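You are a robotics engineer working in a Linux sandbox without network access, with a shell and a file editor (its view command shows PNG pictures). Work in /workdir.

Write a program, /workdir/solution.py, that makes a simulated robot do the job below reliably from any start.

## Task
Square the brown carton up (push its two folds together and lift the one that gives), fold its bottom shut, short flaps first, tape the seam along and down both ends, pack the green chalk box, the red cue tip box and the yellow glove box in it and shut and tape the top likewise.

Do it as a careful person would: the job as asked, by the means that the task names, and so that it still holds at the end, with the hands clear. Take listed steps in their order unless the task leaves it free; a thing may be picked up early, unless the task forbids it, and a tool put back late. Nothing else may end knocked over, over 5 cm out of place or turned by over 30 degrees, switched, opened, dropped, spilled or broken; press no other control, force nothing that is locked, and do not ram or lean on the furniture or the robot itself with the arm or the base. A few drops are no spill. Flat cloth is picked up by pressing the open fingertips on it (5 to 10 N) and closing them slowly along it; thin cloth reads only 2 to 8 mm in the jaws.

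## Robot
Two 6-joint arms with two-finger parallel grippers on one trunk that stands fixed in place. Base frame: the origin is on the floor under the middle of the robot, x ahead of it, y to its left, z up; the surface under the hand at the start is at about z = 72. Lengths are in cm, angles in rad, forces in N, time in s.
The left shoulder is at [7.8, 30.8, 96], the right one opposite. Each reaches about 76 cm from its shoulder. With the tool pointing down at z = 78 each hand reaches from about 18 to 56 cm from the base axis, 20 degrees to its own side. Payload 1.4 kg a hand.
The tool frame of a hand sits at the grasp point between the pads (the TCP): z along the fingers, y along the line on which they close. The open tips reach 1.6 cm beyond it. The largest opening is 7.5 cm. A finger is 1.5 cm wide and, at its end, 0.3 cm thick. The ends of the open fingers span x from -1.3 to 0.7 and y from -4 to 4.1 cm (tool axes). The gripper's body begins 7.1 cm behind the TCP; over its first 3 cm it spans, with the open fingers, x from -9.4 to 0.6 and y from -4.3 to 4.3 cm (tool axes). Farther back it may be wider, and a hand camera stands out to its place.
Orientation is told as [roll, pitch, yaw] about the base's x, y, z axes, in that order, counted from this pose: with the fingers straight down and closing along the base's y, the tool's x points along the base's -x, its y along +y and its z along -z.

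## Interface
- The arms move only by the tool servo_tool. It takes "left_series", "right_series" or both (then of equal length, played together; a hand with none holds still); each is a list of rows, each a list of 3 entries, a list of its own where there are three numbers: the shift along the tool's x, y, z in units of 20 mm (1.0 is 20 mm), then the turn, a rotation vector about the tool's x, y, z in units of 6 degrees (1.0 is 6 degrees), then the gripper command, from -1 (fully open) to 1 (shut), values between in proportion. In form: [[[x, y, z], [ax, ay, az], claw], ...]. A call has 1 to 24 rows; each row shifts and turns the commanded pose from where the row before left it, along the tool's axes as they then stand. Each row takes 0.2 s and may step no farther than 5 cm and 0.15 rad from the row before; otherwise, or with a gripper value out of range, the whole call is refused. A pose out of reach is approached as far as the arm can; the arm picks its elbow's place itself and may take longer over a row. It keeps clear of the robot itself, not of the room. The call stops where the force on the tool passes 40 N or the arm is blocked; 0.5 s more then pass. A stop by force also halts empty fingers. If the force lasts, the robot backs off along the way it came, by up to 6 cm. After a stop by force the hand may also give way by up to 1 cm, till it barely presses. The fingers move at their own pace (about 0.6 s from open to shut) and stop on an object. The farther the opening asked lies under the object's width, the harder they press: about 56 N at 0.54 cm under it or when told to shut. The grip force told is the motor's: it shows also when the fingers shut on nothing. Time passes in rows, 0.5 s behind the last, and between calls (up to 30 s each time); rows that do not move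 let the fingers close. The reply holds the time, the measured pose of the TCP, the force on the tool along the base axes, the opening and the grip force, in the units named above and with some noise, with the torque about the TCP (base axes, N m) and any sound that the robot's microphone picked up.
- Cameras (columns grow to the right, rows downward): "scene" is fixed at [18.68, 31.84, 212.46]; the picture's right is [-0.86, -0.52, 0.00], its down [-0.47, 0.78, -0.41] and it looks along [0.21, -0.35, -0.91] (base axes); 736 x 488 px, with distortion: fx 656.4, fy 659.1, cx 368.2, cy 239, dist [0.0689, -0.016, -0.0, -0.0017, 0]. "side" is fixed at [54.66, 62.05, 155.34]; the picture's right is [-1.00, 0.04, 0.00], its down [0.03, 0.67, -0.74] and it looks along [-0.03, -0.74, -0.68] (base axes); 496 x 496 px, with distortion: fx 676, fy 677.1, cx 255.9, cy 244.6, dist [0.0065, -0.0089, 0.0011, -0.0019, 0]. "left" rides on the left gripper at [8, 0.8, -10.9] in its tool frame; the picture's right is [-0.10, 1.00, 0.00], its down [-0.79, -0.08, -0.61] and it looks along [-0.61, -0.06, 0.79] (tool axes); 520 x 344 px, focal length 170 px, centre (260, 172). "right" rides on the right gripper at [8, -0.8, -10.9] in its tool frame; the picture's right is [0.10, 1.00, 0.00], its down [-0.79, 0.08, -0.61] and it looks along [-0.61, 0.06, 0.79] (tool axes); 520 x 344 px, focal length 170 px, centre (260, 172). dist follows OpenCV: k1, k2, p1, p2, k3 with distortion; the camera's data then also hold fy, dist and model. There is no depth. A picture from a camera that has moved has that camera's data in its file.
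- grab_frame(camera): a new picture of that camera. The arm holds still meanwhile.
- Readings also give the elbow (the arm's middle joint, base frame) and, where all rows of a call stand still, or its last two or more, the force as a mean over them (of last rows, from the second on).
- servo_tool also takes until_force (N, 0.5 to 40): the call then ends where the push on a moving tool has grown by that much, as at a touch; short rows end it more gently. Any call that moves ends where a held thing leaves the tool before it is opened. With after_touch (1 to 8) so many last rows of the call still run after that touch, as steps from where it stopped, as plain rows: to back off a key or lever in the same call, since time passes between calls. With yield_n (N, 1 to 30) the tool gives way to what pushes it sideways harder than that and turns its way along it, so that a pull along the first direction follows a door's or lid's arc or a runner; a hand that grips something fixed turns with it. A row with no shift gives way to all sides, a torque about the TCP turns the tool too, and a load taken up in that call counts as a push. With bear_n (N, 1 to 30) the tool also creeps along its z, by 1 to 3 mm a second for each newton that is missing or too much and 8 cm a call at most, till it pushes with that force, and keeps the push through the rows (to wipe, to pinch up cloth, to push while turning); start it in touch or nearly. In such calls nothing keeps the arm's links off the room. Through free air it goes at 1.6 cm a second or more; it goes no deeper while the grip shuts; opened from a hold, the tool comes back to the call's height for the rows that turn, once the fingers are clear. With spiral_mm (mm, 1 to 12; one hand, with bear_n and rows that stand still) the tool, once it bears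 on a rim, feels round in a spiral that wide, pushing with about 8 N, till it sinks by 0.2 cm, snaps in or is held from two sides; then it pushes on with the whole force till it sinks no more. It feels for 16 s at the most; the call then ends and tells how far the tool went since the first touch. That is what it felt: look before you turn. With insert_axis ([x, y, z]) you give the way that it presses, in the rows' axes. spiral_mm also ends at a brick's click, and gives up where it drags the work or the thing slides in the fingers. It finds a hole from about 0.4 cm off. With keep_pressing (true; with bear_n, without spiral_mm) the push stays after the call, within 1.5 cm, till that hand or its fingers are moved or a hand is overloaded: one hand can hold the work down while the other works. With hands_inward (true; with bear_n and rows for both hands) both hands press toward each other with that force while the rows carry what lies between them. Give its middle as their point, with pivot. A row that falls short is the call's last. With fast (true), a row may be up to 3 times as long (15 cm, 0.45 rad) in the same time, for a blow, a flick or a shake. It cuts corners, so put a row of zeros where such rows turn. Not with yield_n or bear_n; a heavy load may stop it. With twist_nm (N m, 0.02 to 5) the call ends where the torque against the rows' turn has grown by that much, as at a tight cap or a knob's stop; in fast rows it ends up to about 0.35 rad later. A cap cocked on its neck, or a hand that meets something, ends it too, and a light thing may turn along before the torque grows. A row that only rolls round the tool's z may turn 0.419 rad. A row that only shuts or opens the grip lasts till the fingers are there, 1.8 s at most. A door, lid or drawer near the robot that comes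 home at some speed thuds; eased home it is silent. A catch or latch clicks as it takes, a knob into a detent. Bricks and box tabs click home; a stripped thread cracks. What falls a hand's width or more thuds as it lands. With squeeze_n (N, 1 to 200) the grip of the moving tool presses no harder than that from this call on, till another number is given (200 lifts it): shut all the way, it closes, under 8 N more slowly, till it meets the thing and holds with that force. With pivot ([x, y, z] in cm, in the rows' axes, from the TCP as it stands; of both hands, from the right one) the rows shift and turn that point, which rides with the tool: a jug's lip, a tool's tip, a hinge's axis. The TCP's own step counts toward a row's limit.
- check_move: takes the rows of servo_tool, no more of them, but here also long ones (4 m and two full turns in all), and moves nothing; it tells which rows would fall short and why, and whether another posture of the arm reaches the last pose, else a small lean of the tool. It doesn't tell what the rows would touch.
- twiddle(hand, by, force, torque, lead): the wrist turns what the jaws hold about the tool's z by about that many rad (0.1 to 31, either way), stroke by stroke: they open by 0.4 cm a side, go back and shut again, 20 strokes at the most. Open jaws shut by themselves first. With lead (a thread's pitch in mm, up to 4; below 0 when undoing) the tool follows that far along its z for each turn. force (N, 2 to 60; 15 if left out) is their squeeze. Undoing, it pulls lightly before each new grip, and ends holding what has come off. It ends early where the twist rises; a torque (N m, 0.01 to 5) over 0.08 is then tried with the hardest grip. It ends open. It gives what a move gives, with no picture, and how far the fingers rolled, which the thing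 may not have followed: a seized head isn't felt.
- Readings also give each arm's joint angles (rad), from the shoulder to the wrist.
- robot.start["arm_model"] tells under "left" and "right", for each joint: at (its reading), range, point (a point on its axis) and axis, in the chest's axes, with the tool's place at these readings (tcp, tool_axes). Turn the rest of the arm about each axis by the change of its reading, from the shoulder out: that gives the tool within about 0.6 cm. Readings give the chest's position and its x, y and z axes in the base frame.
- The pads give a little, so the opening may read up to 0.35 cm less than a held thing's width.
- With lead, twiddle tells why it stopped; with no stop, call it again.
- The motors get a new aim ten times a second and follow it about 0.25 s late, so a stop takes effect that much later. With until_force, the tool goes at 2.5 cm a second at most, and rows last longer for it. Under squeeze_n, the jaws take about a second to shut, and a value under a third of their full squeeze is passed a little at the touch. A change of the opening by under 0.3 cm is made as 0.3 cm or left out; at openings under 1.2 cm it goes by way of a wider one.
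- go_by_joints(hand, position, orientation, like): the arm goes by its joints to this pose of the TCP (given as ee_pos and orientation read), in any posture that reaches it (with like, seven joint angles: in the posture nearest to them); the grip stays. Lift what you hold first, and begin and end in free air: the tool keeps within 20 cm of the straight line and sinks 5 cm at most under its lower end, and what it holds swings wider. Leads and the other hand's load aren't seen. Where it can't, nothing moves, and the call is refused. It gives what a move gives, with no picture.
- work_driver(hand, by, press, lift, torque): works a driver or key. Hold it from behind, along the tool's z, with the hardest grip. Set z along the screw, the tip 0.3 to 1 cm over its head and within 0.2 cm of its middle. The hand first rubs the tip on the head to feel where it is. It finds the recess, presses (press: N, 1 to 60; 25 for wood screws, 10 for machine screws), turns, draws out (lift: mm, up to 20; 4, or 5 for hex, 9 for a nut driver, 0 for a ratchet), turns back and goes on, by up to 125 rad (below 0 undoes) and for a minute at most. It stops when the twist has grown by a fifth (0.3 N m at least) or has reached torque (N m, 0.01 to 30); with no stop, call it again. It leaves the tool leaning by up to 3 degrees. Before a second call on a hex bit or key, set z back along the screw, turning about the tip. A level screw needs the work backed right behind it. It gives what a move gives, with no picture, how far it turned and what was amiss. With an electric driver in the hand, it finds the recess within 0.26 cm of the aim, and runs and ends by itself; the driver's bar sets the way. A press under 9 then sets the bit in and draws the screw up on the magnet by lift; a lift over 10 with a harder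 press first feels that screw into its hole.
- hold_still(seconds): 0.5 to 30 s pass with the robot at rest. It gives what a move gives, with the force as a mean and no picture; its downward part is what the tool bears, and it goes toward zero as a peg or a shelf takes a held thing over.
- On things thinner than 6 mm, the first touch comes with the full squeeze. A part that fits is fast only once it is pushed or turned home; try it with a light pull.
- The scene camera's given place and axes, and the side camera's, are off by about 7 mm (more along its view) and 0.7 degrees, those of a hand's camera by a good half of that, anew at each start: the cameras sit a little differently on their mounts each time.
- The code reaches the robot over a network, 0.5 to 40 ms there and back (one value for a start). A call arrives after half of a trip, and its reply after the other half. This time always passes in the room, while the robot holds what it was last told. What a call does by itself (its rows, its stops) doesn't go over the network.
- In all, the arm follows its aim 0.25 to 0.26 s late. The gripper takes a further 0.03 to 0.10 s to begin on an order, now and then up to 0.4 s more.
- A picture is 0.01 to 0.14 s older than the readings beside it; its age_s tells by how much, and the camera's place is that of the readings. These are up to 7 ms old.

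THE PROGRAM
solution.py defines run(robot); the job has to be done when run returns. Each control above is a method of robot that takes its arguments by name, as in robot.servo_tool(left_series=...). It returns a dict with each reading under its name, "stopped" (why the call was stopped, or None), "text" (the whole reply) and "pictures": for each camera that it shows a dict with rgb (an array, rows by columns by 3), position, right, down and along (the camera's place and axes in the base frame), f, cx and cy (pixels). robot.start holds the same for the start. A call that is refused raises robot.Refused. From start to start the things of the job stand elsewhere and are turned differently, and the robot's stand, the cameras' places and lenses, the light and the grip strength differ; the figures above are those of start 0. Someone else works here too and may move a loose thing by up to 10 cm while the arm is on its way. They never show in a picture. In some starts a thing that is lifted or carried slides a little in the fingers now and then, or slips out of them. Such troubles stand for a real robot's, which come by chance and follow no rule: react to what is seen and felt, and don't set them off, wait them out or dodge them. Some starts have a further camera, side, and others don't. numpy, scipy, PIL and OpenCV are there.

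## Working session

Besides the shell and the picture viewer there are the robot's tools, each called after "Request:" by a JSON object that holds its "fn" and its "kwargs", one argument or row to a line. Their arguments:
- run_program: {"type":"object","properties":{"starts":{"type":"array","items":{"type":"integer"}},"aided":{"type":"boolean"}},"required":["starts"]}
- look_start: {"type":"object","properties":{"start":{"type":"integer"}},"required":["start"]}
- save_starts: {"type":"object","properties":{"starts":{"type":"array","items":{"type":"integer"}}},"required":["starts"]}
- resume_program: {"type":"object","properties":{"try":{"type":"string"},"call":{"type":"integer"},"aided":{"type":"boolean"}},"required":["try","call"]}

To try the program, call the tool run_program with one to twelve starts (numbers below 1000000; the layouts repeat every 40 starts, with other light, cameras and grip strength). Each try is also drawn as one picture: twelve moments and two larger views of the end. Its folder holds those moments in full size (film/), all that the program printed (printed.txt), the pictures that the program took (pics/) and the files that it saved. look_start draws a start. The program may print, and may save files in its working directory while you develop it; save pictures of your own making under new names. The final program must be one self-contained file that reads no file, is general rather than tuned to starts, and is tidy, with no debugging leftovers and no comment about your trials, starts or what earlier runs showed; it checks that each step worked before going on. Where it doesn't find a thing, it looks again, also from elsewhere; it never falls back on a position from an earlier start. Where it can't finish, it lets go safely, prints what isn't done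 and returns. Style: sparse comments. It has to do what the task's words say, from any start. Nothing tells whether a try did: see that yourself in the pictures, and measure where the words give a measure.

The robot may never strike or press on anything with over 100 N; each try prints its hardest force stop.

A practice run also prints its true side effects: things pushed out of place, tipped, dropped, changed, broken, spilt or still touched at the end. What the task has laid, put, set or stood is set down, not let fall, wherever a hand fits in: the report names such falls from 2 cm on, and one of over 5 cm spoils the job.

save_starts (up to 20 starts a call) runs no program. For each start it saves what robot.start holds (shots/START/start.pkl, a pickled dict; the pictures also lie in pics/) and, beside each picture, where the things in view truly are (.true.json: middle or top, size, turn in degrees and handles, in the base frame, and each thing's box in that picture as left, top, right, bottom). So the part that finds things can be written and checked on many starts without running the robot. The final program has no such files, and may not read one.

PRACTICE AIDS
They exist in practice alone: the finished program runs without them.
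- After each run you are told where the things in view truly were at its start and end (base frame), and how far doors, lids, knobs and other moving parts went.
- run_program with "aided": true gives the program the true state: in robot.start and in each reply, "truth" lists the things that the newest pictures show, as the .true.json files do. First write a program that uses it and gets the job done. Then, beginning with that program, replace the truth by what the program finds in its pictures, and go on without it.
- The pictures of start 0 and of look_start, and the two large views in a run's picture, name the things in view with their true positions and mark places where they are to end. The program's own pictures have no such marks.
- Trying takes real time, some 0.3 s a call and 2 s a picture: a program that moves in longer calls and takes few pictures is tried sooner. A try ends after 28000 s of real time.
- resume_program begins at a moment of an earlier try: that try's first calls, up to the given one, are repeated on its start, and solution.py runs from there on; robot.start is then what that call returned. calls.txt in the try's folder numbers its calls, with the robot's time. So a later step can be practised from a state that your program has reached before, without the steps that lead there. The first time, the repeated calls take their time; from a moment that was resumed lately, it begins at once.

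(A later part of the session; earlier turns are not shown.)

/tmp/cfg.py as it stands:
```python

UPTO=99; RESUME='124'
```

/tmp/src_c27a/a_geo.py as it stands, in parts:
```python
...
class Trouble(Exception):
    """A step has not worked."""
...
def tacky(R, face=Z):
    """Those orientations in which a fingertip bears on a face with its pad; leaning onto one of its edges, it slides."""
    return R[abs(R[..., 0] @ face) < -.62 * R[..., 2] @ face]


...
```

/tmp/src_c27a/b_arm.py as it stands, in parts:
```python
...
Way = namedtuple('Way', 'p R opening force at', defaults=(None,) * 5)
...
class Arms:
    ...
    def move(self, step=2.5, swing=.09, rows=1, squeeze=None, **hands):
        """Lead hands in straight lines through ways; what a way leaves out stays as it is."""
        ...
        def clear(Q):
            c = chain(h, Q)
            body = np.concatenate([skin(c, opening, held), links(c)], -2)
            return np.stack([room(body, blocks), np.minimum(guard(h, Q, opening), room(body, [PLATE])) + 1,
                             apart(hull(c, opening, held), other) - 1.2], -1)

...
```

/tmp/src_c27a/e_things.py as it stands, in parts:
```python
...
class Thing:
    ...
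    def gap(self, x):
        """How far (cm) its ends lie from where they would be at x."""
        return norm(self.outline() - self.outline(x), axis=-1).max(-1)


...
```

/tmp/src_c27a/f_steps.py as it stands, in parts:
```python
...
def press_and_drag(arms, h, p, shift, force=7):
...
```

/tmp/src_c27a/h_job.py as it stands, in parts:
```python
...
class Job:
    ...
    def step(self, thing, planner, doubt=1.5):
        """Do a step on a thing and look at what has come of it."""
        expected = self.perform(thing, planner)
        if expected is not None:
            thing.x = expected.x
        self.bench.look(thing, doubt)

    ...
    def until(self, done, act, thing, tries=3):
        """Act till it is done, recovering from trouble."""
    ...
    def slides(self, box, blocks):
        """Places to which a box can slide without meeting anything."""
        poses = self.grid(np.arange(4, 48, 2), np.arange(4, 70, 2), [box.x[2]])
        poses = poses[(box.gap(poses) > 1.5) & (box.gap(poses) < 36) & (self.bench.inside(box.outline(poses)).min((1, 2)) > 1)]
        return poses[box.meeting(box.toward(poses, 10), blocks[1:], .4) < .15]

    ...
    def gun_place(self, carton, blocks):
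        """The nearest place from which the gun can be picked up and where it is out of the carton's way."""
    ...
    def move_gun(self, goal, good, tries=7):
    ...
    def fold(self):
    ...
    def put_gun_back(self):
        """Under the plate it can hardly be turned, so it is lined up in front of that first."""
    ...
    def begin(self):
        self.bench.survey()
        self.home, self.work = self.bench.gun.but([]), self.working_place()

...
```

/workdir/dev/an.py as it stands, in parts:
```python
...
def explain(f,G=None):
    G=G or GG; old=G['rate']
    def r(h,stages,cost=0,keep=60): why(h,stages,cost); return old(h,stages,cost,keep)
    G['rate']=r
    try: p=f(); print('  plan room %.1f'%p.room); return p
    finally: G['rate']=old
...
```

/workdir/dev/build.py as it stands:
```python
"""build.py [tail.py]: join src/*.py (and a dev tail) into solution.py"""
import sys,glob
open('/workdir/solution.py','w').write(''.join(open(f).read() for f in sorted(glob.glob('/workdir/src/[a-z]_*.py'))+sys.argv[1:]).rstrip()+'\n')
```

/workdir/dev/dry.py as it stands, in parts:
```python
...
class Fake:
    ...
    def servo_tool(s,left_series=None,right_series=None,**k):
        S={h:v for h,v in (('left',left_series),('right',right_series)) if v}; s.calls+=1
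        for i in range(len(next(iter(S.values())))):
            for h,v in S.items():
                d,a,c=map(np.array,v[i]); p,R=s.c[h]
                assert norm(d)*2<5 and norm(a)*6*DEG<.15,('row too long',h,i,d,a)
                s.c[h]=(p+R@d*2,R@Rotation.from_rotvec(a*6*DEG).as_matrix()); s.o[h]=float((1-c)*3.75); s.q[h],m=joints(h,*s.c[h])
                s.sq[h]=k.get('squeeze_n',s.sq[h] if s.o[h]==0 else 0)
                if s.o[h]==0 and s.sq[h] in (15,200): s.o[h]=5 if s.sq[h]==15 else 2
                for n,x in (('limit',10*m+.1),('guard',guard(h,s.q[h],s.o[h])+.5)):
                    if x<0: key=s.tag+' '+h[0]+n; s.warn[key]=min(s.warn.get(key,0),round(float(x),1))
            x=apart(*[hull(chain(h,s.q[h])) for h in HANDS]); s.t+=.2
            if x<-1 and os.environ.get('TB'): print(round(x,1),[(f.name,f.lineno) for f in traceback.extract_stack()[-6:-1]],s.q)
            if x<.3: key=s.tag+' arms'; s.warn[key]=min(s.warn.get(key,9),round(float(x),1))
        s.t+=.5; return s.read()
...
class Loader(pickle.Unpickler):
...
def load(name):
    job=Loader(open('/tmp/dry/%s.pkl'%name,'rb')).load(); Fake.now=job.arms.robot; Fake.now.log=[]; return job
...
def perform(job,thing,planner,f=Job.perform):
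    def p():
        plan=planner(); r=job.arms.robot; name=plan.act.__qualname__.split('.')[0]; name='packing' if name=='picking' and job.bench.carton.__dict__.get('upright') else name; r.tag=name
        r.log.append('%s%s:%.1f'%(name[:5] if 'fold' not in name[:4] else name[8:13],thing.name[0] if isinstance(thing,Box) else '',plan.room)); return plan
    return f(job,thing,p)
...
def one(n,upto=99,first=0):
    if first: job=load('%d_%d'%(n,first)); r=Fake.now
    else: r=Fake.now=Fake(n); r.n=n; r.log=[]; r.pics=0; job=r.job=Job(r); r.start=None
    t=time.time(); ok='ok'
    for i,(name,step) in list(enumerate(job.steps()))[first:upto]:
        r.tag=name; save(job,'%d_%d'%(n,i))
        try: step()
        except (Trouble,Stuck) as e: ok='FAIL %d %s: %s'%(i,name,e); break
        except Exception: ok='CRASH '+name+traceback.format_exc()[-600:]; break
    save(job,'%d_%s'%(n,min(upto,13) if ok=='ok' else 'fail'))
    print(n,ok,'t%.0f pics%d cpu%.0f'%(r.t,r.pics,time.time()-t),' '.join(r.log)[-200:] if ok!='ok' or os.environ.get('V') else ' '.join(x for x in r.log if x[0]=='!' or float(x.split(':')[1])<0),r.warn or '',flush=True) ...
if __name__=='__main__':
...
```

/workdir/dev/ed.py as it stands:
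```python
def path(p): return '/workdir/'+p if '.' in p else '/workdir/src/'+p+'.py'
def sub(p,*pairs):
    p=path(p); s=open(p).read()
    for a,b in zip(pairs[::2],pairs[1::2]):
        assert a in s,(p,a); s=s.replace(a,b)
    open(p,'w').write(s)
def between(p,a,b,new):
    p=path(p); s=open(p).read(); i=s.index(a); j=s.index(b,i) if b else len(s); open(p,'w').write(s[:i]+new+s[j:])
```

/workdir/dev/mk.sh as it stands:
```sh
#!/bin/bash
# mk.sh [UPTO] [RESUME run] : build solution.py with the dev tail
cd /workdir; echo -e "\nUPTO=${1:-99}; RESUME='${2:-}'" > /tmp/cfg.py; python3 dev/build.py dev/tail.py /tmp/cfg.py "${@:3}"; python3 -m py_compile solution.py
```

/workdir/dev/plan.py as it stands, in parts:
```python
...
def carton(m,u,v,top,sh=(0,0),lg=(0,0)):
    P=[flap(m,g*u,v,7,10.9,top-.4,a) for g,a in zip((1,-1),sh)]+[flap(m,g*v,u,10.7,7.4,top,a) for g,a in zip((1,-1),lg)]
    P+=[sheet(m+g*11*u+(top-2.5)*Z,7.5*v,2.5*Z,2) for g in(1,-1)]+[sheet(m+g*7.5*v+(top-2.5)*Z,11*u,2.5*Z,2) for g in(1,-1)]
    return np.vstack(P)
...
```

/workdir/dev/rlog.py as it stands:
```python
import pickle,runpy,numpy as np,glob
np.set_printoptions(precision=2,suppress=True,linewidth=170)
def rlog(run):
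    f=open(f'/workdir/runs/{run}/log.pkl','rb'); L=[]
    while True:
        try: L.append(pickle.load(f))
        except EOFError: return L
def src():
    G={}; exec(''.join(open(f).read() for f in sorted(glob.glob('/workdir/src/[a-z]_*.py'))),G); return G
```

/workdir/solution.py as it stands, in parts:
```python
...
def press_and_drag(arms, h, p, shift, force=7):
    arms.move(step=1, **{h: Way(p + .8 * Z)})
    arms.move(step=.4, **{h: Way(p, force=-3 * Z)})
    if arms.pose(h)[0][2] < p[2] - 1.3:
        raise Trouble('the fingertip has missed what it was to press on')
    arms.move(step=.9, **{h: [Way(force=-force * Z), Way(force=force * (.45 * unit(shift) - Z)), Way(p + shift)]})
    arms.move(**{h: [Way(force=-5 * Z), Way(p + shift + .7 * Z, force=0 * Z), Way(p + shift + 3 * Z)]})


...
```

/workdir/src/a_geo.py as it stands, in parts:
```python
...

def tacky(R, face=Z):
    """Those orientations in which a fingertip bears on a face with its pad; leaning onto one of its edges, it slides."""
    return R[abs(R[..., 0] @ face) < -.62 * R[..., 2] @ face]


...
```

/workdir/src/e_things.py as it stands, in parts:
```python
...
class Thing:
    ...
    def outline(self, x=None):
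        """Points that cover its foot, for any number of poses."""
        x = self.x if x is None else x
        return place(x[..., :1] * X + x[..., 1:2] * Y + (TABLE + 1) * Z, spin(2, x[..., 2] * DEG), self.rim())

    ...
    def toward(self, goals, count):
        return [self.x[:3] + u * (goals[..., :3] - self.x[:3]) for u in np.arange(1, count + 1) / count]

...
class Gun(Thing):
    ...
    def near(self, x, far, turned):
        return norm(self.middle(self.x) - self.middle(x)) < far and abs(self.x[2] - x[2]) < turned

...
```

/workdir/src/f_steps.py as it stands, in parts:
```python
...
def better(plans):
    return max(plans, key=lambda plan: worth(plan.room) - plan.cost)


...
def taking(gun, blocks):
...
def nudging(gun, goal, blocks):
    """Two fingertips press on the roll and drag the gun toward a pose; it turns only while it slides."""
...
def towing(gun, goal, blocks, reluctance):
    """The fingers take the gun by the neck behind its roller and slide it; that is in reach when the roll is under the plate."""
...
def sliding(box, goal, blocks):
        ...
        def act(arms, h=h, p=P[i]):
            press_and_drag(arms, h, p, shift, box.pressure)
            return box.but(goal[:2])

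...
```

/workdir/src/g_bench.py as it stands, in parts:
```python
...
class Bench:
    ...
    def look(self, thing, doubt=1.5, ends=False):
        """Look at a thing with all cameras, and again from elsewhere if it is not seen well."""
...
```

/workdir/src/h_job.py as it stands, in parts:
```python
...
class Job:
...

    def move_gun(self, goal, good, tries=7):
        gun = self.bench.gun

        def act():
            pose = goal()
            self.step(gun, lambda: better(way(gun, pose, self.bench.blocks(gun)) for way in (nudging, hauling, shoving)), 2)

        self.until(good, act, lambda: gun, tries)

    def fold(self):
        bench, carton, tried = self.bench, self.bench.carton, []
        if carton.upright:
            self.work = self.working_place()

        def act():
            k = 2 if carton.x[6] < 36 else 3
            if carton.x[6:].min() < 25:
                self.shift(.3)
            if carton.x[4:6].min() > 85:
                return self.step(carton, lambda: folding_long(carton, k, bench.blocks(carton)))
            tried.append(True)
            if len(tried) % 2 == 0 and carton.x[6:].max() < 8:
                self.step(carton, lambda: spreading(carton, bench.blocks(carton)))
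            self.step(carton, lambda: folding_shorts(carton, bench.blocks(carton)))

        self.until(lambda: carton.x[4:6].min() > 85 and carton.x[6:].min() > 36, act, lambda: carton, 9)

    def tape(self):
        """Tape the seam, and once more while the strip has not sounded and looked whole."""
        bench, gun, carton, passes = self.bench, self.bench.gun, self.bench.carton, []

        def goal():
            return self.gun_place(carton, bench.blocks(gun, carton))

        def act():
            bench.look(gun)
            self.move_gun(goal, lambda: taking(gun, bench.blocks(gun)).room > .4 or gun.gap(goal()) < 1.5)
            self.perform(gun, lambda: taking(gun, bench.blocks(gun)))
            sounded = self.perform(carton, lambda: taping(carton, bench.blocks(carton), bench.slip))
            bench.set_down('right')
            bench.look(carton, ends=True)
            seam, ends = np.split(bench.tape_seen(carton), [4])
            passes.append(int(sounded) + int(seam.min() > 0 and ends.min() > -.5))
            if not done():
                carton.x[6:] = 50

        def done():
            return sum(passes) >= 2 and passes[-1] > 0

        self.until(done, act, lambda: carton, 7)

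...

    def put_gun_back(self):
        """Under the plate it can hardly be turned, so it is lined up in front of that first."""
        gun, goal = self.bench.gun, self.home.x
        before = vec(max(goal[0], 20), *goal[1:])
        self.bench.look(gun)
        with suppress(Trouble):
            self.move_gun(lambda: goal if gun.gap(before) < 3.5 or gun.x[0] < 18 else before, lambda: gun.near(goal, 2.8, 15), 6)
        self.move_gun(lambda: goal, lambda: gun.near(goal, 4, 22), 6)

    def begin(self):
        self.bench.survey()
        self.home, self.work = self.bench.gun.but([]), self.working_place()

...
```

```bash
cd /workdir && cat > /tmp/e5.py <<'EOF'
from ed import *
sub('f_steps', """            press_and_drag(arms, h, p, shift, box.pressure)
""", """            arms.move(step=1, **{h: Way(p + .8 * Z)})
            arms.move(step=.4, **{h: Way(p, force=-3 * Z)})
            if arms.pose(h)[0][2] < p[2] - 1.3:
                raise Trouble('the fingertip has missed the box')
            arms.move(step=.9, **{h: [Way(force=-box.pressure * Z), Way(force=box.pressure * (.45 * pull - Z)), Way(p + shift)]})
            arms.move(**{h: [Way(force=-5 * Z), Way(p + shift + .7 * Z, force=0 * Z), Way(p + shift + 3 * Z)]})
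""")
sub('a_geo', '''def tacky(R, face=Z):
    """Those orientations in which a fingertip bears on a face with its pad; leaning onto one of its edges, it slides."""
    return R[abs(R[..., 0] @ face) < -.62 * R[..., 2] @ face]''', '''def tacky(R):
    """Those orientations in which a fingertip bears down with its pad; leaning onto one of its edges, it slides."""
    return R[abs(R[..., 2, 0]) < -.62 * R[..., 2, 2]]''')
between('h_job', "    def move_gun(self", "    def fold(self)", '''    def move_gun(self, goal, good, tries=7):
        """Nudge the gun toward a goal, or tow it where that does not get on."""
        gun, moves = self.bench.gun, itertools.count()

        def act():
            pose, blocks, reluctance = goal(), self.bench.blocks(gun), 4 - 2 * next(moves)
            self.step(gun, lambda: better([nudging(gun, pose, blocks), towing(gun, pose, blocks, reluctance)]), 2)

        self.until(good, act, lambda: gun, tries)

    def take_gun(self):
        bench, gun = self.bench, self.bench.gun

        def planner():
            return taking(gun, bench.blocks(gun))

        def goal(*gone):
            return self.gun_place(bench.carton, bench.blocks(gun, bench.carton, *gone))

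        bench.look(gun)
        if planner().room <= .4:
            self.clear(np.vstack([gun.outline(x) for x in gun.toward(goal(*bench.boxes), 4)]))
        self.move_gun(goal, lambda: planner().room > .4 or gun.gap(goal()) < 1.5)
        self.perform(gun, planner)

''')
sub('h_job', """        bench, gun, carton, passes = self.bench, self.bench.gun, self.bench.carton, []

        def goal():
            return self.gun_place(carton, bench.blocks(gun, carton))

        def act():
            bench.look(gun)
            self.move_gun(goal, lambda: taking(gun, bench.blocks(gun)).room > .4 or gun.gap(goal()) < 1.5)
            self.perform(gun, lambda: taking(gun, bench.blocks(gun)))
""", """        bench, carton, passes = self.bench, self.bench.carton, []

        def act():
            self.take_gun()
""")
between('h_job', "    def put_gun_back(self", "    def begin(self)", '''    def put_gun_back(self):
        gun, goal = self.bench.gun, self.home.x
        self.bench.look(gun)
        with suppress(Trouble):
            self.move_gun(lambda: goal, lambda: gun.near(goal, 2.5, 15), 6)
        self.move_gun(lambda: goal, lambda: gun.near(goal, 4, 22), 4)

''')
sub('/workdir/dev/dry.py', "if s.o[h]==0 and s.sq[h] in (15,200)", "if s.o[h]==0 and s.sq[h] in (15,200)") if 0 else None
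EOF
dev/py /tmp/e5.py; grep -n "tacky(" src/*.py | cut -c1-150; dev/mk.sh; cat dev/all.sh; (FROM=4 V=1 timeout 560 dev/all.sh 12 14 30 35 28 2>&1 | cut -c1-420)
```

```text
src/a_geo.py:100:def tacky(R):
src/f_steps.py:23:        R = tacky(cone(-Z, (15, 35, 55), 8))
src/f_steps.py:432:    A, B = frame(tilted(-Z, np.cross(across, Z), lean), y=flip[:, None] * across), tacky(cone(-Z, (25, 35, 45, 52), 24))
src/f_steps.py:649:    pull, R = unit(shift), tacky(cone(-Z, (0, 20, 35, 45, 55, 65), 24))
#!/bin/bash
# all.sh UPTO starts... : dry runs on both cpus
cd /workdir; export UPTO=$1; shift; printf '%s\n' "$@" | xargs -P2 -n1 dev/py dev/dry.py 2>&1 | sort -n
14 FAIL 4 taping its bottom: the arms have no room for it t404 pics75 cpu4 towin:0.6 nudgi:-2.4 !no_room_for_it nudgi:-2.4 !no_room_for_it nudgi:-2.4 !no_room_for_it 
28 ok t990 pics183 cpu27 kin:2.2 tapin:1.6 on_ax:3.0 on_ax:2.0 packig:1.4 lower:1.5 shift:3.0 slidir:2.4 packir:0.9 lower:1.5 slidiy:2.7 packiy:0.3 lower:1.5 shift:3.0 short:3.0 long:2.6 long:2.7 takin:2.2 tapin:1.8 towin:0.7 
30 ok t1079 pics201 cpu30 n:1.4 pickir:1.4 on_ax:3.0 on_ax:1.4 packig:0.6 lower:1.5 packir:1.5 lower:1.5 shift:2.8 slidiy:1.2 slidiy:3.0 packiy:-0.1 lower:1.5 shift:3.0 short:2.8 long:2.6 long:2.7 takin:3.0 tapin:1.9 towin:0.6 
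35 ok t1119 pics210 cpu27 ax:0.8 slidig:3.0 packig:1.4 lower:1.5 shift:3.0 slidir:2.7 packir:1.1 lower:1.5 slidiy:3.0 packiy:0.3 lower:1.5 shift:2.8 short:3.0 long:2.6 long:2.7 takin:3.0 tapin:1.8 towin:1.3 nudgi:0.5 towin:0.6 {'towing rguard': -0.1}
```

```bash
cd /workdir && cat > /tmp/q34.py <<'EOF'
from dry import *
import an
for name in ('14_4','14_fail'):
    job=load(name); b=job.bench; gun=b.gun; goal=job.gun_place(b.carton,b.blocks(gun,b.carton)); print(gun.x,goal,b.carton.x[:3])
    for f in (lambda:nudging(gun,goal,b.blocks(gun)),lambda:towing(gun,goal,b.blocks(gun),0)):
        an.explain(f,G)
EOF
dev/py /tmp/q34.py; dev/py dev/lay.py 14_4 14_fail
```

```text
[  8.31 -39.32 -60.  ] [  24.31  -37.32 -100.  ] [ 41.3   -5.14 140.  ]
   right room-2.8 cost11.4 guard:-2.8 guard:-1.8 guard:-2.0 guard:-2.5
  plan room -2.8
   right room0.6 cost10.6 guard:1.5 guard:1.0 guard:1.1 guard:0.9 guard:0.7 guard:0.6 guard:0.9
  plan room 0.6
[ 12.31 -38.82 -68.  ] [ 24.31 -36.82 -98.  ] [ 41.3   -5.14 140.  ]
   right room-2.4 cost2.4 guard:-2.4 guard:-1.6 guard:-1.7 skin#2:-1.9
  plan room -2.4
   right room-3.0 cost5.6 guard:1.0 skin#5:-3.0 skin#5:1.1 guard:0.8 guard:0.6 guard:0.9 guard:1.2
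  plan room -3.0
```

View /workdir/v/a.png

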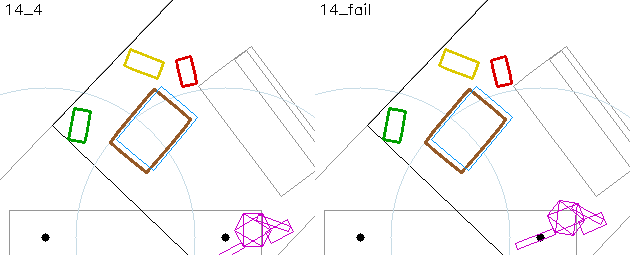

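```bash
cd /workdir && sed -i "s/' '.join(r.log)\[-200:\] if ok!='ok' or os.environ.get('V') else/' '.join(x for x in r.log if x[:3] in('tow','nud','tak','tap') or x[0]=='!') if os.environ.get('V')=='g' else ' '.join(r.log)[-200:] if ok!='ok' or os.environ.get('V') else/" dev/dry.py; (V=g timeout 570 dev/all.sh 12 14 30 35 39 31 28 2>&1 | cut -c1-420)
```

```text
14 ok t1114 pics216 cpu111 towin:0.3 nudgi:2.0 takin:1.1 tapin:1.6 takin:1.1 tapin:1.9 nudgi:2.6 nudgi:1.2 towin:0.3 
28 ok t1049 pics198 cpu101 towin:1.2 takin:1.7 tapin:1.6 takin:1.7 tapin:1.8 nudgi:1.1 nudgi:0.7 
30 ok t1079 pics201 cpu58 towin:0.6 takin:3.0 tapin:1.4 takin:3.0 tapin:1.9 towin:0.6 
31 ok t900 pics165 cpu54 nudgi:1.2 takin:3.0 tapin:0.7 takin:3.0 tapin:0.5 nudgi:2.0 
35 ok t1135 pics216 cpu43 towin:-0.4 nudgi:2.7 takin:3.0 tapin:1.9 takin:3.0 tapin:1.8 nudgi:2.2 towin:2.3 towin:1.5 towin:0.9 {'towing rguard': -0.3}
39 ok t912 pics171 cpu50 nudgi:2.8 takin:0.5 tapin:2.1 takin:0.5 tapin:2.1 nudgi:2.9 
```

```bash
cd /workdir && wc -l src/*.py && ls runs | tail -15 && cat dev/mk.sh
```

```text
   346 src/a_geo.py
   272 src/b_arm.py
   131 src/c_see.py
   185 src/d_fit.py
   205 src/e_things.py
   758 src/f_steps.py
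   240 src/g_bench.py
   548 src/h_job.py
  2685 total
121_start192
122_start197
123_start195
124_start228
124_start230
124_start231
124_start232
124_start233
124_start235
124_start236
124_start238
124_start239
124_start254
125_start254
126_start254
#!/bin/bash
# mk.sh [UPTO] [RESUME run] : build solution.py with the dev tail
cd /workdir; echo -e "\nUPTO=${1:-99}; RESUME='${2:-}'" > /tmp/cfg.py; python3 dev/build.py dev/tail.py /tmp/cfg.py "${@:3}"; python3 -m py_compile solution.py
```

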